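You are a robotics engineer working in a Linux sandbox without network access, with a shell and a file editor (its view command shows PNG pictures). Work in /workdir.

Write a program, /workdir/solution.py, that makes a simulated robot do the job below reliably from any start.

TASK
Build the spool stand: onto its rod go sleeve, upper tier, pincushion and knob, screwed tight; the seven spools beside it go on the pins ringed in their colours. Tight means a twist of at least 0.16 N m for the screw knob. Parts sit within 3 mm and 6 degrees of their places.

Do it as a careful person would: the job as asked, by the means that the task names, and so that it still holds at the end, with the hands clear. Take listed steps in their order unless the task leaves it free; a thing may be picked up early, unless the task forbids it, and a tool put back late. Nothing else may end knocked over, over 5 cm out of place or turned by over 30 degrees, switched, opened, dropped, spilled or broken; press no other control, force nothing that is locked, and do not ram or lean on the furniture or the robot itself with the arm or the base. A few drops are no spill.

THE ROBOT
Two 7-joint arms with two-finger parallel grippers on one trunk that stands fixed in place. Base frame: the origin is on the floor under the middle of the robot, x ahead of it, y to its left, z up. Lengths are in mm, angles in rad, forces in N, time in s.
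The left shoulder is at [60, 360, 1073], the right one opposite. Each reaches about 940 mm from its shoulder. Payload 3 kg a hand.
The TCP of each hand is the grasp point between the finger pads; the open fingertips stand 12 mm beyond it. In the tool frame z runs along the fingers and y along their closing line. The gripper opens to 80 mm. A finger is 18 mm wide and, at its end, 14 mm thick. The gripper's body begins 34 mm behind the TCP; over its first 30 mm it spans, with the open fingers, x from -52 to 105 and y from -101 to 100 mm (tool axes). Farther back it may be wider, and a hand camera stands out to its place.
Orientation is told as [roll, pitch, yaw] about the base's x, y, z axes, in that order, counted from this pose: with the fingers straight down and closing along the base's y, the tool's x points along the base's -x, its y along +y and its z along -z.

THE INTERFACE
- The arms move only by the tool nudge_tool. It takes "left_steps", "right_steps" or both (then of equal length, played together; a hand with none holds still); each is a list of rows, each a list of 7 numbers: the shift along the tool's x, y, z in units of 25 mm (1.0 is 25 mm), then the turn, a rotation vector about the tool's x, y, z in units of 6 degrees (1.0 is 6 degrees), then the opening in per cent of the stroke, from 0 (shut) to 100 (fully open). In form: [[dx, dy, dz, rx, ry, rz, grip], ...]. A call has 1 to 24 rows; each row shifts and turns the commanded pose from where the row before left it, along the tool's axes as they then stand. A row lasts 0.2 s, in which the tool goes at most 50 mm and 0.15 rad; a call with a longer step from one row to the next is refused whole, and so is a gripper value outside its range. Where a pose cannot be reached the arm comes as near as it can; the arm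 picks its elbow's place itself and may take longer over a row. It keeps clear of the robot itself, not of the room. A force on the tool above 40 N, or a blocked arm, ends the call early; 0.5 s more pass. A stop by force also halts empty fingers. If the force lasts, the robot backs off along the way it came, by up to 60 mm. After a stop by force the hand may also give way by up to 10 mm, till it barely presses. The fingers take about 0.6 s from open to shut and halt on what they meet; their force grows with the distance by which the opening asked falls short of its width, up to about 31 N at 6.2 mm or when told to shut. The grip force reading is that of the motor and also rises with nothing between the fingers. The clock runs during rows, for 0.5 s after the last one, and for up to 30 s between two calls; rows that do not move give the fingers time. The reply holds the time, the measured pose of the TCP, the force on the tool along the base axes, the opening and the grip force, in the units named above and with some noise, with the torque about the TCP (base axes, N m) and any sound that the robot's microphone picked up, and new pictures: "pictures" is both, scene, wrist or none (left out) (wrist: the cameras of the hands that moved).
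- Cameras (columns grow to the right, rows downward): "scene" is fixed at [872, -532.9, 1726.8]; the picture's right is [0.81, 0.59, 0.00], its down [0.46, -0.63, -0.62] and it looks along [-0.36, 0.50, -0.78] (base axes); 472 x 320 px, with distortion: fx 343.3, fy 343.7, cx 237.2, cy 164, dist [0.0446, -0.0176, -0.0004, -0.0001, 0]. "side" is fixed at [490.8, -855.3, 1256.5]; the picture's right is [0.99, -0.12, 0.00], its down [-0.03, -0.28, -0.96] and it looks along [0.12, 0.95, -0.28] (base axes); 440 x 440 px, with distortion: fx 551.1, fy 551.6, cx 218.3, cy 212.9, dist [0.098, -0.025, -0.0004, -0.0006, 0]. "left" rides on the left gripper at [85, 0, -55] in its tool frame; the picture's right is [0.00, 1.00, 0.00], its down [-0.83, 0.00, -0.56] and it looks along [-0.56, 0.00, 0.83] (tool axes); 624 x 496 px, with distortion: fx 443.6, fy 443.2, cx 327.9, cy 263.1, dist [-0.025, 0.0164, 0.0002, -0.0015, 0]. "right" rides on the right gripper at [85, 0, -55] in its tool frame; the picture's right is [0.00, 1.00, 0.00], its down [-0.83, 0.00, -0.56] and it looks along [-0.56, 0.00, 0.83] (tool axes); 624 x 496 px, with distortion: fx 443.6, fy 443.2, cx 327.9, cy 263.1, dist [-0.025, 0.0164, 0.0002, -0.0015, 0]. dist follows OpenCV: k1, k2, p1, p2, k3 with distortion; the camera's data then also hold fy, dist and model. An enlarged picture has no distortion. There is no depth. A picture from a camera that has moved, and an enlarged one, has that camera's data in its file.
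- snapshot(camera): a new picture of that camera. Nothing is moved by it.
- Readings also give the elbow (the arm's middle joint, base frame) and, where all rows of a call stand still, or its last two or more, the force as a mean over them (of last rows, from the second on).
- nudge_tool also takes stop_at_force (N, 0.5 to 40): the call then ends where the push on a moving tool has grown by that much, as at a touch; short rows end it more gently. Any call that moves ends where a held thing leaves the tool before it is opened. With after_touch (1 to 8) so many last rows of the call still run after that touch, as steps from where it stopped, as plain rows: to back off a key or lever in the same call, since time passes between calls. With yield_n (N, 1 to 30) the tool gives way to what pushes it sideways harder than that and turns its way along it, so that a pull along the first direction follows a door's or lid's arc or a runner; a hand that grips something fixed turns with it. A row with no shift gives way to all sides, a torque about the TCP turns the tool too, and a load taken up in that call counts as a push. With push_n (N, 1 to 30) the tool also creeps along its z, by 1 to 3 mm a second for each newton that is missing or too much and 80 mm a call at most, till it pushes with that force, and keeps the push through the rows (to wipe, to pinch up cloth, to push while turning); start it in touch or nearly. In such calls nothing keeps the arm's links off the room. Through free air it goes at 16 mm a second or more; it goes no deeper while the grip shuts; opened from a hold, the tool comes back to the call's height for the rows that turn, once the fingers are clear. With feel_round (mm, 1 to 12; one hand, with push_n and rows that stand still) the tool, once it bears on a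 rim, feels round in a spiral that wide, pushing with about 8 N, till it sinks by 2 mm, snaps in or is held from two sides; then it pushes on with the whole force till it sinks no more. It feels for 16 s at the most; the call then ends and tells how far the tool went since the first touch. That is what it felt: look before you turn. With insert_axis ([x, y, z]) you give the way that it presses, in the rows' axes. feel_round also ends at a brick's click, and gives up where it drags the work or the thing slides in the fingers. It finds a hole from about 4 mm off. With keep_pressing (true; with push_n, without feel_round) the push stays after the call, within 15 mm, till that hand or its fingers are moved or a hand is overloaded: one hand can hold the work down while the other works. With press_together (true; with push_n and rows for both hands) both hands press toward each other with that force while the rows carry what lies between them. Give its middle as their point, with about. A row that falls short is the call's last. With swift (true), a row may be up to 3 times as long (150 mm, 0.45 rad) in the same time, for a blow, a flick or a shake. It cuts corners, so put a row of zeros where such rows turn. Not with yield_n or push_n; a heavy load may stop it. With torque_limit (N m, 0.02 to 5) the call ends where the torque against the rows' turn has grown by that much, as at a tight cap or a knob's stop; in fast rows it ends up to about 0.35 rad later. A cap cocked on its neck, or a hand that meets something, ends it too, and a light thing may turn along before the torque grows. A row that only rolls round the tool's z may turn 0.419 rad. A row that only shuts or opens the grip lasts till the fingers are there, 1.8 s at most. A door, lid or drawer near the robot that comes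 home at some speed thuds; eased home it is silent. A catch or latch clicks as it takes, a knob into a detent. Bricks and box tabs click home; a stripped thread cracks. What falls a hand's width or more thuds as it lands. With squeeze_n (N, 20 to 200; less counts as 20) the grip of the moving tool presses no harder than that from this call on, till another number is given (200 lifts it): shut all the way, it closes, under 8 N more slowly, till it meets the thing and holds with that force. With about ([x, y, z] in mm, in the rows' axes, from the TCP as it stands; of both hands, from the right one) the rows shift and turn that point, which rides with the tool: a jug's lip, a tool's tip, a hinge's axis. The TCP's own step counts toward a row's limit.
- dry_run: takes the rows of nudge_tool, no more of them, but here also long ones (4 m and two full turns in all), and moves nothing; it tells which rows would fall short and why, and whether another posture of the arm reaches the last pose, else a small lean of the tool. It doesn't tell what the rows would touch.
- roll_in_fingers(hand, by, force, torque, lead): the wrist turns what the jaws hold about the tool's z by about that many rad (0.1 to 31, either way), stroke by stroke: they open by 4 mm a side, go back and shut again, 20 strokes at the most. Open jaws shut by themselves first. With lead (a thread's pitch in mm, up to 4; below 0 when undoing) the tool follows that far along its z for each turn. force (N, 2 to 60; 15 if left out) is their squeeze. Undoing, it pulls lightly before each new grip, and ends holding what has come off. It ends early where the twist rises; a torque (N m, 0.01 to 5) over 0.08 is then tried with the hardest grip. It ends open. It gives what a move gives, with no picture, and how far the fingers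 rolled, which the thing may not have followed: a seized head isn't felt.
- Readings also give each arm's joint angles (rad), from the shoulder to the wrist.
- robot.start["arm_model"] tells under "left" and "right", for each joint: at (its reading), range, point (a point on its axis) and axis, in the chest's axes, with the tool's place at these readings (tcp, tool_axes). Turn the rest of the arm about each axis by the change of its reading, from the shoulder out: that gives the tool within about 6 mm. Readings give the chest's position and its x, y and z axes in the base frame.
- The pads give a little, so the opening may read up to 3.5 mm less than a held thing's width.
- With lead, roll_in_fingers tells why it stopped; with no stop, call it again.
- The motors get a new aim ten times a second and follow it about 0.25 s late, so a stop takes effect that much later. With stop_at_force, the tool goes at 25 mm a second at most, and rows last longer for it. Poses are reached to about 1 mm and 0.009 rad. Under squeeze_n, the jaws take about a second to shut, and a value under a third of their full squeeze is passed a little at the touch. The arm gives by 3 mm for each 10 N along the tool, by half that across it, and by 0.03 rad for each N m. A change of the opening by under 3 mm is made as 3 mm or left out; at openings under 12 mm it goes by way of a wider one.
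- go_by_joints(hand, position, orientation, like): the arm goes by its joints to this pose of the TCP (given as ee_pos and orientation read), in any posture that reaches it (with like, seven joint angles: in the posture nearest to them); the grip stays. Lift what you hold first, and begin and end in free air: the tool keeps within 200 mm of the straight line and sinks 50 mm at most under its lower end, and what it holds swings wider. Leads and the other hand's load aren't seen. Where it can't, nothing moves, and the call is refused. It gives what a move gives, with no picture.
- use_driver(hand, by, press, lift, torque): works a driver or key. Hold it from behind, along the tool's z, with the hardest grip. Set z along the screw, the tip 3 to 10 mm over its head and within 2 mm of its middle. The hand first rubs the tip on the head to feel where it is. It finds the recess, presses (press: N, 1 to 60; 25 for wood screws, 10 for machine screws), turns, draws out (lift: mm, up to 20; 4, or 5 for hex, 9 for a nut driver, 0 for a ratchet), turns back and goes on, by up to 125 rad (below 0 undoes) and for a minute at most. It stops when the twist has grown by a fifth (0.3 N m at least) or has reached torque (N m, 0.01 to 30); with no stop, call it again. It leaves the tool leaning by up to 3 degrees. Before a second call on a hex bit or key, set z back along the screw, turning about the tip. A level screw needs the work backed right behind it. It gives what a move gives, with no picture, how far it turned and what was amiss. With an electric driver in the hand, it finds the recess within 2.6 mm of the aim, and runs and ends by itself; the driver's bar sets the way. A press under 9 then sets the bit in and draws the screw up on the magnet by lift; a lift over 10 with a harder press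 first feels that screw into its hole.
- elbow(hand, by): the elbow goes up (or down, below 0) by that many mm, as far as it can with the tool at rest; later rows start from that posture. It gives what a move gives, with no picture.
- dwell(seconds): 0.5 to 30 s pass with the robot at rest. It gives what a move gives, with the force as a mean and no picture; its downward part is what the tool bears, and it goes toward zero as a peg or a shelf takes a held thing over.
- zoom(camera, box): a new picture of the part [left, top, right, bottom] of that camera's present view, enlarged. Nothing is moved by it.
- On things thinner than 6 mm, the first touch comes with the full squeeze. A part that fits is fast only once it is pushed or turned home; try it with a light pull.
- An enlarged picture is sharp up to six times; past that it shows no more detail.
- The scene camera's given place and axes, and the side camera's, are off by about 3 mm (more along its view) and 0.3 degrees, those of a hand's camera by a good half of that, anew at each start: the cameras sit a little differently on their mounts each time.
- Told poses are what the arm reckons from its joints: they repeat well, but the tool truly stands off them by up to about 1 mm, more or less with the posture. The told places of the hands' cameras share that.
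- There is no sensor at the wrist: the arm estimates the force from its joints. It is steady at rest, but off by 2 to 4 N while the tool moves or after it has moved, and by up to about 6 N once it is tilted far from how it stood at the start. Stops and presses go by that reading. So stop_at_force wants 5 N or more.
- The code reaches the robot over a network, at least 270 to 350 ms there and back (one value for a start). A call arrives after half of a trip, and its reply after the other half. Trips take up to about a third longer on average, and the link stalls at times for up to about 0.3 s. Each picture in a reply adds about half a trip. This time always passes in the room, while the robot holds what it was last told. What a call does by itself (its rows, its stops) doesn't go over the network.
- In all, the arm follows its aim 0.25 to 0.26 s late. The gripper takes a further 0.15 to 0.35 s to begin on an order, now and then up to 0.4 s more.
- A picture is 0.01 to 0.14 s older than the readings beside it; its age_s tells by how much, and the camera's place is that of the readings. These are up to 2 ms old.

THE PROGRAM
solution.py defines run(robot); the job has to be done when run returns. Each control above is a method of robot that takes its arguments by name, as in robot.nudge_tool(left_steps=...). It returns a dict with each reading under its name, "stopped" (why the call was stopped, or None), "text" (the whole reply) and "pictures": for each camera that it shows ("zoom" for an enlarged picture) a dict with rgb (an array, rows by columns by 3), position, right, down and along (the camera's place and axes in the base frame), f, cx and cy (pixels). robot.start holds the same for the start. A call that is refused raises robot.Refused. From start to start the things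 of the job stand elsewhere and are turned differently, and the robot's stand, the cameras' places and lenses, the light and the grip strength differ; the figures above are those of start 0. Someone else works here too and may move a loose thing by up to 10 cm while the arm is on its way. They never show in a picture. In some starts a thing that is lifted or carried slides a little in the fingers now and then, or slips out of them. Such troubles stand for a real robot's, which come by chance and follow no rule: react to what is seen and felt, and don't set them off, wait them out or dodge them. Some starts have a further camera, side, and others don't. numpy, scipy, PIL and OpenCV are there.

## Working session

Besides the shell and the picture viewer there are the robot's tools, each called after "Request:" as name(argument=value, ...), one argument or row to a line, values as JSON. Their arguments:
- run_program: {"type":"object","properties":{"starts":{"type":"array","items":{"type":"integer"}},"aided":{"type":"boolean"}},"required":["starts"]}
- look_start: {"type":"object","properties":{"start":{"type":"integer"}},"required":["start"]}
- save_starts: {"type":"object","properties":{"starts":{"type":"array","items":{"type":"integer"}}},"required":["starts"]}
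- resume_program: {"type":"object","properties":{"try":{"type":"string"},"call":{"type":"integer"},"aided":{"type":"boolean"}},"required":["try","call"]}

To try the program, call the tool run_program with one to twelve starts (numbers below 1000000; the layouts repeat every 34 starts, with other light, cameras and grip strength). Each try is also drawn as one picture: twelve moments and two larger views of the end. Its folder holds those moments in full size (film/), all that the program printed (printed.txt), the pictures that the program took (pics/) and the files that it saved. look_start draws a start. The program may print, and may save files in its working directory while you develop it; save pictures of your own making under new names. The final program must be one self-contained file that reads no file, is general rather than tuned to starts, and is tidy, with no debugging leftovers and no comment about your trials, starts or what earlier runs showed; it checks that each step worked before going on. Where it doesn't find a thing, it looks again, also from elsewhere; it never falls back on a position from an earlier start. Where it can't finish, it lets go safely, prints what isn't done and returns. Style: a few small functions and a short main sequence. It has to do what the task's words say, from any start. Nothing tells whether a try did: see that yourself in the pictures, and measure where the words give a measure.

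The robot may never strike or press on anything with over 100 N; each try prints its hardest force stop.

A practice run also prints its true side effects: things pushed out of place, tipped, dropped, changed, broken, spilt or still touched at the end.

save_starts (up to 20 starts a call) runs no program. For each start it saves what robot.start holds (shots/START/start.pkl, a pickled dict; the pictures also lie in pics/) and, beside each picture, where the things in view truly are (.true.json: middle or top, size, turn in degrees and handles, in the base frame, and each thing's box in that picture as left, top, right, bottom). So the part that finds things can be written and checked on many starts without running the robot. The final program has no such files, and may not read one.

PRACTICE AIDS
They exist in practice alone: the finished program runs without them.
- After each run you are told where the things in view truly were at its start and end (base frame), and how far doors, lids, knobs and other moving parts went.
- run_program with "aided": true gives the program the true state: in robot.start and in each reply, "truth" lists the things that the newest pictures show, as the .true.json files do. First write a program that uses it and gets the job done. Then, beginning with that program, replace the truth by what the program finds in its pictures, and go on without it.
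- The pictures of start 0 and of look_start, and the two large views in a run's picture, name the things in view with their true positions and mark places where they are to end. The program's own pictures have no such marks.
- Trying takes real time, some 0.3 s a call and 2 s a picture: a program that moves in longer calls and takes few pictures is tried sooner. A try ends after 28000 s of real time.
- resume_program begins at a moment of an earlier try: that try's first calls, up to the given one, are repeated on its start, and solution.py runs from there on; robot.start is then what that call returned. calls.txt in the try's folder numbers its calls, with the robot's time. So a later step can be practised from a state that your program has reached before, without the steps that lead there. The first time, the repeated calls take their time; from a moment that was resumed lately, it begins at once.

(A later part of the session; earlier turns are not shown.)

```bash
cd /workdir && ls && wc -l src/*.py && cat mk.sh && cat src/a_head.py src/b_kin.py src/c_arm.py
```

```text
ca.py
cl.py
common.py
cv.py
dev.py
devdrop.py
devknob.py
devtail.py
e1.py
e2.py
ed.py
feas.py
fing.py
geo.py
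lay.py
lib.py
load.py
log.txt
mk.sh
mont.py
o1.txt
o2.txt
pics
plan_test.py
prof.py
rl.py
runs
scenes.py
shots
sm.py
solution.py
src
src_v1
src_v2
start0
sv.py
t1.py
t13.py
t14.py
t15.py
t16.py
t17.py
t18.py
t19.py
t2.py
t20.py
t21.py
t22.py
t23.py
t24.py
t25.py
t26.py
t27.py
t28.py
t29.py
t4.py
t5.py
t6.py
t7.py
t8.py
t9.py
tile.py
v
   24 src/a_head.py
  163 src/b_kin.py
  146 src/c_arm.py
  176 src/d_eye.py
  199 src/e_parts.py
  262 src/f_find.py
  182 src/g_plan.py
  229 src/h_order.py
   66 src/hw_watch.py
  317 src/i_work.py
   92 src/j_main.py
 1856 total
#!/bin/bash
cat /workdir/src/*.py /workdir/devtail.py "$@" > /workdir/solution.py
"""Builds the spool stand.

Both hand cameras survey the counter. Each part is then moved by a grip that is planned
against a model of the arm and of everything seen, lined up by eye, lowered under a
force guard and checked in its seat. Lengths are in mm, angles in degrees unless noted.
"""
from collections import Counter
from contextlib import suppress
from copy import copy, deepcopy
from dataclasses import dataclass, field, replace
from functools import cached_property
from itertools import accumulate, islice, product, takewhile

import cv2
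import numpy as np
from scipy import ndimage
from scipy.optimize import linear_sum_assignment
from scipy.spatial.transform import Rotation

UP = np.array([0.0, 0.0, 1.0])
POINTING_DOWN = np.diag([-1.0, 1.0, -1.0])
HANDS = ("left", "right")

COUNTER = 910.0

# ---------------------------------------------------------------- poses and kinematics
# A pose is [x, y, z, yaw, tilt]. The closing line stays level; the tilt swings the
# fingers away from the camera's side (above 0) or toward it (below 0).

def heading(yaw):
    """Level unit vectors at these bearings."""
    a = np.radians(yaw)
    return np.stack([np.cos(a), np.sin(a), np.zeros_like(a)], -1)


def bearing(v):
    return np.degrees(np.arctan2(v[..., 1], v[..., 0]))


def wrap(angle):
    return (angle + 180.0) % 360.0 - 180.0


def tool_axes(poses):
    """Rotation matrices of the tool at these poses."""
    poses = np.asarray(poses, float)
    ahead, tilt = heading(poses[..., 3]), np.radians(poses[..., 4:5])
    sin, cos = np.sin(tilt), np.cos(tilt)
    return np.stack([-cos * ahead - sin * UP, np.cross(UP, ahead), sin * ahead - cos * UP], -1)


def steps_between(a, b, stride, turn):
    gap = np.abs(np.asarray(b) - a)
    return int(max(1, np.ceil(np.max(np.linalg.norm(gap[..., :3], axis=-1)) / stride),
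                   np.ceil(np.max(np.linalg.norm(gap[..., 3:], axis=-1)) / turn)))


class Kinematics:
    """One arm's joint chain; every method works on a batch of postures."""

    def __init__(self, model, chest):
        self.at = np.array(model["at"])
        self.low, self.high = np.array(model["range"]).T
        self.points = np.array(model["point"]) + chest
        self.axes = np.array(model["axis"]) / np.linalg.norm(model["axis"], axis=1)[:, None]
        self.tcp = np.array(model["tcp"]) + chest
        self.tool = np.array(model["tool_axes"]).T
        self.side = np.sign(model["point"][0][1])
        self.shoulder, self.skews = self.points[0], np.cross(np.eye(3), self.axes[:, None])

    def forward(self, q):
        """TCP, tool axes, joint points and joint axes."""
        angles = (q - self.at)[..., None, None]
        turn = np.eye(3) + np.sin(angles) * self.skews + (1 - np.cos(angles)) * (self.skews @ self.skews)
        for joint in range(1, 7):
            turn[:, joint] = turn[:, joint - 1] @ turn[:, joint]
        links = np.einsum("njab,jb->nja", turn, np.diff([*self.points, self.tcp], axis=0))
        ends = self.shoulder + np.cumsum(links, 1)
        return ends[:, -1], turn[:, -1] @ self.tool, ends - links, np.einsum("njab,jb->nja", turn, self.axes)

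    def track(self, q, poses, rounds=2):
        """Postures at the poses by least joint motion, as the arm moves, and the miss in mm."""
        goal = tool_axes(poses)
        for left in range(rounds, -1, -1):
            tcp, tool, points, axes = self.forward(q)
            error = np.concatenate([(poses[:, :3] - tcp) / 1000,
                                    0.5 * np.cross(tool, goal, axis=1).sum(2)], 1)
            if not left:
                return q, 1000 * np.linalg.norm(error * [1, 1, 1, 0.2, 0.2, 0.2], axis=1)
            jacobian = np.concatenate([np.cross(axes, (tcp[:, None] - points) / 1000), axes], 2)
            gram = jacobian.transpose(0, 2, 1) @ jacobian + 2e-5 * np.eye(6)
            step = (jacobian @ np.linalg.solve(gram, error[..., None]))[..., 0]
            q = q + step * np.minimum(1, 0.35 / (np.abs(step).max(1, keepdims=True) + 1e-9))

    def follow(self, q, start, end, stride, turn):
        """Yields pose, posture and ease (below 0: out of reach) along straight moves."""
        count = steps_between(start, end, stride, turn)
        for i in range(1, count + 1):
            poses = start + (end - start) * i / count
            q, miss = self.track(q, poses, 4 if i == count else 2)
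            yield poses, q, np.where(miss < (1 if i == count else 12), self.ease(q), -1.0)

    def ease(self, q):
        """Radians to spare before a joint limit or a stretched elbow."""
        spare = np.minimum(q - self.low, self.high - q).min(1) - 0.06
        return np.minimum(spare, q[:, 3] - 0.6)

    def spheres(self, q):
        """Centres and radii of balls that cover the wrist and forearm."""
        tcp, tool, points, axes = self.forward(q)
        wrist, inward, back = points[:, 4], -self.side * axes[:, 5], -tool[:, :, 2]
        forearm = axes[:, 4] * np.sign(np.sum(axes[:, 4] * (points[:, 3] - wrist), 1))[:, None]
        balls = [(tcp + back * d, 47) for d in (165, 205, 235)]
        balls += [(wrist + forearm * d, 58) for d in (0, 70, 150, 230, 310, 384)]
        balls += [(wrist + forearm * d + inward * s, 52) for d in (0, 80, 160) for s in (-20, 75)]
        return np.stack([c for c, _ in balls], 1), np.array([r for _, r in balls], float)


# ---------------------------------------------------------------- clearance

def outline(corners, y_from, y_to, spacing=4.0):
    """Bars [x, z, y_from, y_to] along the tool's y that trace a line in its x-z plane."""
    bars = []
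    for a, b in zip(corners[:-1], corners[1:]):
        count = int(np.ceil(np.hypot(b[0] - a[0], b[1] - a[1]) / spacing))
        bars += [[x, z, y_from, y_to] for x, z in np.linspace(a, b, count, endpoint=False)]
    return bars + [[*corners[-1], y_from, y_to]]


HAND_BODY = np.array(
    outline([(-31, -107), (-25, -70), (-19, -34), (19, -34), (25, -70), (31, -107)], -102, 102, 6)
    + outline([(-52, -82), (-52, -45), (-22, -45)], -17, 17, 5)
    + outline([(87, -82), (109, -70), (95, -48), (74, -62), (87, -82)], -13, 13, 7)
    + outline([(78, -70), (28, -87)], -6, 6, 6)
    + outline([(-44, -150), (-44, -108)], -20, 20, 14) + outline([(44, -150), (44, -108)], -20, 20, 14)
    + outline([(-33, -145), (-33, -108), (33, -108), (33, -145)], -92, 100, 22))
HAND_BALLS = np.array([[0, y, z, 40] for y in (-70, 0, 70) for z in (-65, -115)]
                      + [[0, -25, -12, 25], [0, 25, -12, 25], [90, 0, -65, 22], [55, 0, -75, 18]])


def finger_bars(opening):
    half = opening / 2
    tip, root = [(-9, -9), (-9, 12), (9, 12), (9, -9)], [(-10, -34), (-10, -16), (10, -16), (10, -34)]
    return np.array(outline(tip, half, half + 15, 7) + outline(tip, -half - 15, -half, 7)
                    + outline(root, half + 6, half + 26, 10) + outline(root, -half - 26, -half - 6, 10))


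def gap(beside, above):
    """Distance to a post from the level gap to its side and the height over its top."""
    return np.where((beside > 0) & (above > 0), np.hypot(beside, above), np.maximum(beside, above))


def room_among(points, posts):
    """Level distance from each point to the nearest of the posts [x, y, radius, top]."""
    return (np.linalg.norm(points[:, None, :2] - posts[:, :2], axis=2) - posts[:, 2]).min(1, initial=999)


def bars_clearance(bars, poses, posts, enough=15.0):
    """Least distance from the bars, at each pose, to the posts, up to `enough`."""
    poses, posts = poses.astype(np.float32), posts.astype(np.float32)
    x, z, y_from, y_to = bars.astype(np.float32).T
    tilt, yaw = np.radians(poses[:, 4:5]), np.radians(poses[:, 3:4])
    ahead = z * np.sin(tilt) - x * np.cos(tilt)
    height = poses[:, 2:3] - z * np.cos(tilt) - x * np.sin(tilt)
    dx, dy = posts[:, 0] - poses[:, 0:1], posts[:, 1] - poses[:, 1:2]
    forward, side = dx * np.cos(yaw) + dy * np.sin(yaw), dy * np.cos(yaw) - dx * np.sin(yaw)
    slack = posts[:, 2] + enough
    at, post = np.nonzero((np.abs(side) < y_to.max() + slack) & (posts[:, 3] > height.min(1, keepdims=True) - enough)
                          & (forward > ahead.min(1, keepdims=True) - slack)
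                          & (forward < ahead.max(1, keepdims=True) + slack))
    least = np.full(len(poses), enough)
    for first in range(0, len(at), 2000):
        i, j = at[first:first + 2000], post[first:first + 2000]
        aside = side[i, j][:, None]
        beside = np.hypot(ahead[i] - forward[i, j][:, None], aside - np.clip(aside, y_from, y_to)) - posts[j, 2:3]
        np.minimum.at(least, i, gap(beside, height[i] - posts[j, 3:4]).min(1))
    return least


def balls_clearance(centres, radii, posts):
    """Least distance from each set of balls to the posts and the counter."""
    least = np.full(len(centres), 999.0)
    for (x, y, z), radius in zip(centres.transpose(1, 2, 0)[..., None], radii):
        near = posts[(posts[:, 3] > z.min() - radius - 20) & (posts[:, 0] - posts[:, 2] < x.max() + radius + 20)]
        gaps = gap(np.hypot(x - near[:, 0], y - near[:, 1]) - near[:, 2], z - near[:, 3])
        least = np.minimum(least, np.hstack([gaps, z - COUNTER]).min(1) - radius)
    return least

# ---------------------------------------------------------------- driving the arms

TOUCH = 6.0    # N
PITCH = 1.25


class Setback(Exception):
    """A step did not work; the scene has to be looked at again."""


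class Arm:
    """Moves one arm and keeps track of the pose that it has been told to hold."""

    def __init__(self, robot, hand):
        self.robot, self.hand, self.reply = robot, hand, robot.start
        self.kin = Kinematics(robot.start["arm_model"][hand], np.array(robot.start["chest position"]))
        self.rest_posture = np.array([0.0, -1.1, 0.0, 2.4, 0.0, 1.842, 0.0])
        self.rest = np.array([*self.kin.forward(self.rest_posture[None])[0][0], 0.0, 0.0])
        self.opening, self.camera = 80.0, HandCamera()
        self.load, self.load_pose = None, None
        self.aim, self.trail = np.zeros(5), []
        self.adopt_pose()

    def read(self, name):
        return np.array(self.reply[f"{self.hand}_{name}"], float)

    def axes(self):
        return Rotation.from_euler("xyz", self.read("orientation")).as_matrix() @ POINTING_DOWN

    def adopt_pose(self):
        """Takes the measured pose as the one told, after the arm has moved by itself."""
        self.aim_axes = axes = self.axes()
        yaw = self.aim[3] + wrap(bearing(axes[:, 1]) - 90 - self.aim[3])
        tilt = np.degrees(np.arctan2(axes[:, 2] @ heading(yaw), -axes[2, 2]))
        self.aim = np.array([*self.read("ee_pos"), yaw, tilt])

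    def call(self, control, **arguments):
        try:
            self.reply = control(**arguments)
        except self.robot.Refused as why:
            raise Setback(f"the {self.hand} arm refused: {why}") from why

    def nudge(self, rows, **options):
        grip = float(np.clip(self.opening / 0.8, 0, 100))
        steps = [[*map(float, row), grip] for row in rows]
        self.call(self.robot.nudge_tool, **{f"{self.hand}_steps": steps}, **options)
        if self.load:
            place, axes = self.load_pose
            self.load.put(self.read("ee_pos") + self.axes() @ place, self.axes() @ axes)
        return self.reply["stopped"]

    def hold(self, part):
        """From now on the part follows the tool in the model."""
        self.load = part
        self.load_pose = self.axes().T @ (part.place - self.read("ee_pos")), self.axes().T @ part.axes

    def cylinders(self):
        """Upright cylinders that cover the arm and its hand."""
        q = self.read("joint angles")[None]
        (centres,), radii = self.kin.spheres(q)
        hand = self.read("ee_pos") + HAND_BALLS[:, :3] @ self.axes().T
        centres = np.vstack([centres, hand, np.linspace(self.kin.shoulder, self.read("elbow"), 4)])
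        radii = np.concatenate([radii, HAND_BALLS[:, 3], np.full(4, 75)])
        return np.column_stack([centres[:, :2], radii, centres[:, 2] - radii, centres[:, 2] + radii])

    def picture(self):
        self.nudge([np.zeros(6)], pictures="both")
        return self.camera.picture(self.reply["pictures"][self.hand], self.read("ee_pos"), self.axes(),
                                   self.read("opening"))

    def can_reach(self, pose):
        way = self.kin.follow(self.read("joint angles")[None], self.aim, np.array([pose]), 45, 10)
        return all(ease > 0.05 for _, _, ease in way)

    def rows_to(self, poses):
        rows, place, axes = [], self.aim[:3], self.aim_axes
        for pose, next_axes in zip(poses, tool_axes(poses)):
            turn = Rotation.from_matrix(axes.T @ next_axes).as_rotvec(degrees=True)
            rows.append([*(axes.T @ (pose[:3] - place) / 25), *(turn / 6)])
            place, axes = pose[:3], next_axes
        return rows

    def straighten(self):
        """Takes out a sideways lean that a stop has left."""
        lean = Rotation.from_matrix(self.aim_axes.T @ tool_axes(self.aim)).as_rotvec(degrees=True)
        if np.linalg.norm(lean) > 1.4:
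            count = int(np.linalg.norm(lean) / 7) + 1
            self.nudge([[0, 0, 0, *(lean / count / 6)]] * count)
            self.aim_axes = tool_axes(self.aim)

    def move(self, *waypoints, stride=35.0, **options):
        """Goes straight from waypoint to waypoint; returns why it was stopped, or None."""
        self.straighten()
        poses, last = [], self.aim
        for point in np.array(waypoints, float):
            if not np.allclose(point, last) or len(waypoints) == 1:
                poses += list(np.linspace(last, point, steps_between(last, point, stride, 7.0) + 1)[1:])
            last = point
        for first in range(0, len(poses), 24):
            leg, start = np.array(poses[first:first + 24]), self.aim
            stopped = self.nudge(self.rows_to(leg), **options)
            self.aim, self.aim_axes = leg[-1], tool_axes(leg[-1])
            if stopped and "row's line" in stopped:
                way = leg[-1] - start
                self.aim = start + way * ((self.read("ee_pos") - start[:3]) @ way[:3]) / (way[:3] @ way[:3])
            elif stopped or np.linalg.norm(self.read("ee_pos") - self.aim[:3]) > 10:
                self.aim = min(leg, key=lambda pose: np.linalg.norm(pose[:3] - self.read("ee_pos")))
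                self.adopt_pose()
                raise Setback(stopped or f"the {self.hand} arm was held up on its way")
            if stopped:
                return stopped
        return None

    def shift(self, by, **options):
        return self.move(self.aim + [*by, 0, 0], **options)

    def set_opening(self, opening):
        self.opening = opening
        self.nudge([np.zeros(6)])

    def lower(self, *waypoints, force=TOUCH):
        """Goes down until something pushes back, passing over a touch that is gone at once; True if it got there."""
        waypoints = list(waypoints)
        for _ in range(4):
            start = self.aim
            if not self.move(*waypoints, stop_at_force=force) or np.linalg.norm(self.aim - start) < 1.5:
                break
            waypoints = [point for point in waypoints[:-1] if point[2] < self.aim[2]] + waypoints[-1:]
        return np.linalg.norm(self.aim - waypoints[-1]) < 2

    def roll(self, by):
        """Turns a screw part by so many radians at the most; returns how far, and whether something ended it."""
        q = self.read("joint angles")
        self.call(self.robot.roll_in_fingers, hand=self.hand, by=by, force=20, torque=0.08 if by > 0 else 0.6,
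                  lead=PITCH * np.sign(by))
        turn = (self.read("joint angles") - q) @ self.kin.forward(q[None])[3][0] @ UP
        self.aim, self.opening = self.aim + [0, 0, 0, np.degrees(turn), 0], float(self.read("opening"))
        self.adopt_pose()
        return self.reply["fingers rolled"], bool(self.reply["stopped"])

    def take_rest_posture(self):
        self.call(self.robot.go_by_joints, hand=self.hand, position=self.rest[:3].tolist(),
                  orientation=[0.0, 0.0, 0.0], like=self.rest_posture.tolist())
        self.aim, self.aim_axes, self.trail = self.rest.copy(), tool_axes(self.rest), []
```

```bash
cd /workdir && cat src/d_eye.py src/e_parts.py
```

```text
# ---------------------------------------------------------------- pictures and edge fitting

def unit(v):
    return v / (np.linalg.norm(v, axis=-1, keepdims=True) + 1e-9)


def lookup(image, pixels):
    """The image's values at these pixel positions (any shape), zero outside."""
    flat = pixels.reshape(-1, 2).astype(np.float32)
    grid = np.resize(flat, (len(flat) // 1024 + 1, 1024, 2))
    values = cv2.remap(image, grid, None, cv2.INTER_LINEAR).reshape(-1, *image.shape[2:])
    return values[:len(flat)].reshape(pixels.shape[:-1] + image.shape[2:])


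def edge_field(rgb, faint=5.0):
    """Per pixel the cosine and sine of twice the edge normal's angle, fading with contrast."""
    smooth = cv2.GaussianBlur(rgb, (0, 0), 0.8)
    du, dv = (cv2.Sobel(smooth, -1, *order, scale=1 / 8) for order in ((1, 0), (0, 1)))
    uu, vv, uv = (du * du).sum(2), (dv * dv).sum(2), (du * dv).sum(2)
    return np.dstack([uu - vv, 2 * uv]) / (uu + vv + faint ** 2)[..., None]


def doubled(normals):
    u, v = normals[..., 0], normals[..., 1]
    return np.stack([u * u - v * v, 2 * u * v], -1)


class Camera:
    """A pinhole with lens distortion; `usable` is 0 at the border and on the fingers."""

    def __init__(self, position, axes, lens):
        self.position, self.axes, self.lens = position, axes, lens
        self.usable = np.pad(np.ones(np.array(lens["rgb"].shape[:2]) - 6, np.float32), 3)

    def pixels(self, points):
        x, y, depth = np.moveaxis((points - self.position) @ self.axes.T, -1, 0)
        x, y = (np.clip(v / np.maximum(depth, 1.0), -2, 2) for v in (x, y))
        (k1, k2, p1, p2, _), lens, r2 = self.lens["dist"], self.lens, x * x + y * y
        grow = 1 + k1 * r2 + k2 * r2 * r2
        return np.stack([lens["cx"] + lens["f"] * (x * grow + 2 * p1 * x * y + p2 * (r2 + 2 * x * x)),
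                         lens["cy"] + lens["fy"] * (y * grow + 2 * p2 * x * y + p1 * (r2 + 2 * y * y))], -1)

    def mask_fingers(self, tcp, axes, opening):
        half = opening / 2
        for side in (-1, 1):
            for box in (((-10, 10), (half - 1, half + 15), (-11, 13)), ((-11, 11), (half + 6, half + 27), (-36, -9))):
                corners = np.array(list(product(*box))) * [1, side, 1]
                outline_px = self.pixels(tcp + corners @ axes.T).round().astype(np.int32)
                cv2.fillConvexPoly(self.usable, cv2.convexHull(outline_px), 0)
        self.usable = cv2.erode(self.usable, np.ones((5, 5)))

    def shows(self, pixels):
        return lookup(self.usable, pixels) > 0.99


class Picture(Camera):
    def __init__(self, shot, position, tint=1.0):
        super().__init__(position, np.array([shot[k] for k in ("right", "down", "along")]), shot)
        self.rgb = (shot["rgb"] / tint).astype(np.float32)

    @cached_property
    def field(self):
        return cv2.GaussianBlur(edge_field(self.rgb), (0, 0), 1.0)

    def edge_steps(self, pixels, normals, span=7):
        """Offsets along each normal and the weight of a colour step there."""
        offsets = np.arange(-span - 1.0, span + 1.5, 0.5)
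        line = pixels[:, None] + offsets[:, None] * normals[:, None]
        along = normals[:, None, ::-1] * [1, -1]
        colours = sum(lookup(self.rgb, line + k * along) for k in (-1, 0, 1)) / 3
        slope = np.linalg.norm(ndimage.gaussian_filter1d(colours, 1.6, axis=1, order=1), axis=2) * 2
        before, here, after = slope[:, :-2], slope[:, 1:-1], slope[:, 2:]
        peak = (here > before) & (here >= after)
        centre = 0.25 * (after - before) / np.maximum(2 * here - before - after, 1e-6)
        return offsets[1:-1] + np.where(peak, centre, 0), peak * here ** 2 / (here ** 2 + 6.0 ** 2)


def edge_samples(picture, points, tangents, origin, freedoms):
    """Pixels and normals of edge points, and how the pixels move with each freedom."""
    pixels = picture.pixels(points)
    normals = unit(picture.pixels(points + 0.1 * tangents) - pixels)[:, ::-1] * [1, -1]
    motion = freedoms[:, :3] + np.cross(np.radians(freedoms[:, 3:]), (points - origin)[:, None])
    return pixels, normals, (picture.pixels(points[:, None] + 0.01 * motion) - pixels[:, None]) / 0.01


def coarse_match(pictures, samples, reach):
    """The grid point, within `reach` of the first freedoms, where the edge directions agree best."""
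    gain = np.abs(np.vstack([flow for _, _, flow in samples])).mean(0).max(1)
    ticks = [np.linspace(-r, r, 2 * min(int(r * g / 2.5) + 1, 40) + 1) for r, g in zip(reach, gain)]
    grid = np.array(list(product(*ticks)), np.float32)
    votes = -1e-3 * np.linalg.norm(grid, axis=1)
    for picture, (pixels, normals, flow) in zip(pictures, samples):
        moved = pixels.astype(np.float32) + np.tensordot(grid, flow[:, :len(reach)].astype(np.float32), (1, 1))
        votes += lookup(picture.field, moved).reshape(len(grid), -1) @ doubled(normals).ravel()
    return grid[np.argmax(votes)]


def fine_match(pictures, samples):
    """Robust least squares over all freedoms; also gives the share of edges that were met."""
    slopes = np.vstack([np.einsum("nkd,nd->nk", flow, normals) for _, normals, flow in samples])
    offsets, strength = map(np.vstack, zip(*(picture.edge_steps(pixels, normals)
                                             for picture, (pixels, normals, _) in zip(pictures, samples))))
    amounts = np.zeros(slopes.shape[1])
    for width in np.geomspace(3.0, 1.0, 10):
        miss = offsets - (slopes @ amounts)[:, None]
        weight = strength * np.exp(-0.5 * (miss / width) ** 2)
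        weight /= np.maximum(weight.sum(1, keepdims=True), 1)
        met = weight.sum(1)
        amounts += np.linalg.solve((slopes.T * met) @ slopes + 4 * np.eye(len(amounts)),
                                   slopes.T @ (weight * miss).sum(1) - 4 * amounts)
    return amounts, met.mean()


def align(pictures, edges, place, axes, freedoms, reach):
    """Moves a body until its edges lie on those in the pictures.

    `edges(picture, place, axes)` gives the visible edge points and tangents. A freedom is a
    shift and a turn; the first ones are searched within `reach`. Returns the place, the axes
    and the share of edges met (0 where too little is in view).
    """
    freedoms, share = np.array(freedoms, float), 0.0
    for stage in ("coarse", "fine", "fine"):
        samples = [edge_samples(picture, *edges(picture, place, axes), place, freedoms) for picture in pictures]
        if sum(len(pixels) for pixels, _, _ in samples) < 20:
            return place, axes, 0.0
        if stage == "coarse":
            twist = coarse_match(pictures, samples, reach) @ freedoms[:len(reach)]
        else:
            amounts, share = fine_match(pictures, samples)
            twist = amounts @ freedoms
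        place, axes = place + twist[:3], Rotation.from_rotvec(twist[3:], degrees=True).as_matrix() @ axes
    return place, axes, share


def shifts(directions):
    return [[*direction, 0, 0, 0] for direction in directions]


def turns(directions):
    return [[0, 0, 0, *direction] for direction in directions]


# Edges of a fully open finger that its hand's camera sees, in the tool frame.
FINGER_EDGES = np.array([[(9, 54.2, 7.6), (9, 54.1, -4.6)], [(9, 49.2, 7.6), (9, 49.25, -4.6)],
                         [(9, 48, -5.4), (9, 41, -5.35)], [(8, 48.2, -5.4), (-8, 48.35, -5.15)],
                         [(9, 53, 9.5), (9, 41, 9.45)], [(-9, 47, -5.2), (-9, 41, -5.1)]])
CAMERA_MOUNT = np.array([85.0, 0.0, -55.0])


class HandCamera:
    """Learns its true place on the tool and its colour cast from the open fingers in view."""

    def __init__(self):
        self.mounts, self.greys = [], []

    def learn(self, shot, tcp, axes):
        lines = np.vstack([FINGER_EDGES, FINGER_EDGES * [1, -1, 1]])
        points = np.linspace(lines[:, 0], lines[:, 1], 12).reshape(-1, 3)
        tangents = np.tile(unit(lines[:, 1] - lines[:, 0]), (12, 1))
        picture = Picture(shot, tcp + axes @ CAMERA_MOUNT)
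        place, _, share = align([picture], lambda _, at, turn: (at + points @ turn.T, tangents @ turn.T),
                                tcp, axes, shifts(2 * picture.axes), [2.5, 2.5, 4])
        if share > 0.55:
            pads = np.array(list(product([9], [-47, -45, -43, 43, 45, 47], range(-3, 7))))
            self.mounts.append(CAMERA_MOUNT + axes.T @ (tcp - place))
            self.greys.append(lookup(picture.rgb, picture.pixels(place + pads @ axes.T)).mean(0))

    def picture(self, shot, tcp, axes, opening):
        if opening > 79 and len(self.mounts) < 12:
            self.learn(shot, tcp, axes)
        grey = np.mean(self.greys or [np.ones(3)], 0)
        picture = Picture(shot, tcp + axes @ np.median(self.mounts or [CAMERA_MOUNT], 0), grey / grey.mean())
        picture.mask_fingers(tcp, axes, opening)
        return picture


# ---------------------------------------------------------------- the parts
# A shape is a list of upright cylinders [x, y, radius, bottom, top] over the part's foot.
# A flat one is a circle drawn on the part: a bore's mouth or a coloured ring.

RING = 18.3
PIN_LENGTH = 31.0
ON_ITS_SIDE = np.array([[0.0, 0.0, 1.0], [0.0, 1.0, 0.0], [-1.0, 0.0, 0.0]])


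def pin_places(count, radius):
    return radius * heading(np.arange(count) * 360.0 / count)


def pinned(count, radius, deck):
    return [row for x, y, _ in pin_places(count, radius)
            for row in ([x, y, RING, deck, deck], [x, y, 3, deck, deck + PIN_LENGTH])]


def stacked(*rings):
    return [[0, 0, *ring] for ring in rings]


@dataclass(frozen=True, eq=False)
class Kind:
    shape: np.ndarray
    face: tuple            # radius and height of the round face that it is found by
    swatch: tuple          # radius and height at which its colour is read
    width: float           # of the place where the fingers take it
    hold: float            # height of the TCP over its foot
    tilts: tuple           # of the grips to choose from
    pins: tuple = ()       # count, radius and deck height
    endwise: bool = False  # whether it lies and is held by its two ends

    def __deepcopy__(self, memo):
        return self

    @property
    def height(self):
        return self.shape[:, 4].max()

    @property
    def radius(self):
        return self.shape[:, 2].max()


BASE = Kind(np.array(stacked((68, 0, 24), (4, 24, 172)) + pinned(4, 47, 24)), (68, 24), (17, 24),
            8, 158, (0, 20, 40, -20, -40, -60), (4, 47, 24))
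TIER = Kind(np.array(stacked((58, 0, 8), (10.5, 8, 60), (4.5, 60, 60)) + pinned(3, 38, 8)), (58, 8), (17, 8),
            21, 53, (35, 40, 45, -35, -42, -50, 0, 20), (3, 38, 8))
SLEEVE = Kind(np.array(stacked((7.85, 0, 54), (5.3, 54, 54))), (7.85, 54), (6.5, 54),
              15.5, 46, (-65, -70, -75, -80, 0, 15, 30, 40, 45, -20, -35, -50, -60))
CUSHION = Kind(np.array(stacked((20, 0, 4), (24, 4, 15), (21.3, 15, 20.2), (4.5, 22, 22))), (23, 14), (12, 22),
               47, 17, (0, 10, 20, 30, -15, -30, -45))
KNOB = Kind(np.array(stacked((7.9, 0, 6), (14.8, 6, 6.1), (13.9, 6, 15.8), (12.4, 16.5, 16.5))), (14.7, 14), (5, 19),
            29.5, 17, (0, 15, 25, 35, -20, -35, -50))
SPOOL = Kind(np.array(stacked((16, 0, 2.7), (15.4, 2.7, 42.2), (16, 42.2, 45), (4.5, 45, 45))), (16, 45), (15.6, 22),
             31, 37, (0, 10, 20, 30, 40, 45, -20, -35, -50, -60, -65, -70))

THREAD_HUES = {"red": 1, "orange": 25, "yellow": 52, "green": 130, "blue": -140, "purple": -88, "white": None}
# Name: kind and hue (None is white). Big things come first, as they rule out look-alikes.
WANTED = {"base": (BASE, 31), "tier": (TIER, 31), "pincushion": (CUSHION, -38),
          **{f"{colour} spool": (SPOOL, hue) for colour, hue in THREAD_HUES.items()},
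          "knob": (KNOB, None), "sleeve": (SLEEVE, 48)}


def upright(yaw):
    return Rotation.from_euler("z", yaw, degrees=True).as_matrix()


@dataclass(eq=False)
class Part:
    name: str
    kind: Kind
    place: np.ndarray          # of its foot
    axes: np.ndarray = field(default_factory=lambda: np.eye(3))
    host: "Part" = None
    seat: np.ndarray = None    # where its foot belongs, in the host's frame
    riders: list = field(default_factory=list)

    @property
    def mounted(self):
        return bool(self.host) and self in self.host.riders

    @property
    def lying(self):
        return self.axes[2, 2] < 0.7

    @property
    def middle(self):
        return self.place + self.axes[:, 2] * self.kind.height / 2

    def family(self):
        """The part and all that it carries."""
        return [self, *(part for rider in self.riders for part in rider.family())]

    def put(self, place, axes):
        turn = axes @ self.axes.T
        for rider in self.family()[1:]:
            rider.place, rider.axes = place + turn @ (rider.place - self.place), turn @ rider.axes
        self.place, self.axes = place, axes

    def stand_at(self, place):
        self.put(place, upright(bearing(self.axes[:, 1]) - 90))

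    def mount(self):
        self.stand_at(self.host.place + self.host.axes @ self.seat)
        self.host.riders.append(self)

    def whole_shape(self):
        shapes = [part.kind.shape.copy() for part in self.family()]
        for part, shape in zip(self.family(), shapes):
            feet = (part.place + shape[:, :2] @ part.axes[:, :2].T - self.place) @ self.axes
            shape[:, :2], shape[:, 3:] = feet[:, :2], shape[:, 3:] + feet[:, 2:]
        return np.vstack(shapes)


def posts_of(parts):
    """Upright posts [x, y, radius, top] that cover the parts."""
    posts = [np.zeros((0, 4))]
    for part in parts:
        kind = part.kind
        shape = kind.shape[kind.shape[:, 4] > kind.shape[:, 3]]
        tops, radii = part.place + shape[:, [0, 1, 4]] @ part.axes.T, shape[:, 2]
        if part.lying:
            tops = part.place + np.linspace(5, kind.height - 5, 5)[:, None] * part.axes[:, 2] + kind.radius * UP
            radii = np.full(5, kind.radius + 1)
        posts.append(np.column_stack([tops[:, :2], radii, tops[:, 2]]))
    return np.vstack(posts)


def hidden(points, eye, shape):
    """Which points lie behind or inside the shape's cylinders, as seen from the eye."""
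    x, y, radius, bottom, top = shape[shape[:, 4] > shape[:, 3]].T
    ray = (eye - points)[:, None]
    rise = np.where(np.abs(ray[..., 2]) < 1e-6, 1e-6, ray[..., 2])
    ends = np.stack([bottom + 0.3 - points[:, 2:], top - 0.3 - points[:, 2:]]) / rise
    first, last = np.maximum(ends.min(0), 0), np.minimum(ends.max(0), 1)
    offset = np.stack([x, y], -1) - points[:, None, :2]
    nearest = np.clip((offset * ray[..., :2]).sum(2) / ((ray[..., :2] ** 2).sum(2) + 1e-9), first, last)
    passing = np.linalg.norm(offset - nearest[..., None] * ray[..., :2], axis=2)
    return ((first < last) & (passing < radius - 0.3)).any(1)


def contours(shape, eye):
    """Points and tangents on the rims and side outlines of a shape, as seen from the eye."""
    points, tangents = [], []
    for x, y, radius, bottom, top in shape:
        outward = heading(np.linspace(0, 360, int(12 + 6 * radius ** 0.7), endpoint=False))
        for z in {bottom, top}:
            points.append([x, y, z] + radius * outward)
            tangents.append(np.cross(UP, outward))
        toward = eye[:2] - [x, y]
        spread = np.degrees(np.arccos(min(radius / (np.linalg.norm(toward) + 1e-9), 1.0)))
        heights = np.arange(bottom + 2, top - 1, 2.0)[:, None]
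        for side in heading(bearing(toward) + np.array([-spread, spread])):
            points.append([x, y, 0] + radius * side + heights * UP)
            tangents.append(np.tile(UP, (len(heights), 1)))
    return np.vstack(points), np.vstack(tangents)


def in_sight(camera, points, parts):
    seen = camera.shows(camera.pixels(points))
    for part in parts:
        eye = (camera.position - part.place) @ part.axes
        seen &= ~hidden((points - part.place) @ part.axes, eye, part.kind.shape)
    return seen


def edges_of(shape, others):
    """The edge function, for `align`, of a shape that the other parts may hide."""
    def edges(camera, place, axes):
        eye = (camera.position - place) @ axes
        points, tangents = contours(shape, eye)
        open_view = ~hidden(points, eye, shape)
        points, tangents = place + points[open_view] @ axes.T, tangents[open_view] @ axes.T
        crosswise = np.linalg.norm(np.cross(tangents, unit(points - camera.position)), axis=1) > 0.25
        seen = crosswise & in_sight(camera, points, others)
        return points[seen], tangents[seen]
    return edges


def edges_among(part, parts):
    return edges_of(part.whole_shape(), [other for other in parts if other not in part.family()])


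def in_view(pictures, part, parts):
    """Whether the pictures show enough of a part's place to tell if it is there."""
    return sum(len(edges_among(part, parts)(picture, part.place, part.axes)[0]) for picture in pictures) >= 40


def locate(pictures, part, parts, reach, swing=2.0):
    """Fits a part, with all that it carries, on the level where it is: place, axes, share."""
    freedoms, reaches = shifts(2 * np.eye(3)[:2]), [reach / 2] * 2
    if part.kind.pins or part.lying:
        about_middle = np.cross(np.radians(2 * UP), part.place - part.middle)
        freedoms, reaches = freedoms + [[*about_middle, *2 * UP]], reaches + [swing / 2] * (swing > 2)
    return align(pictures, edges_among(part, parts), part.place, part.axes, freedoms, reaches)
```

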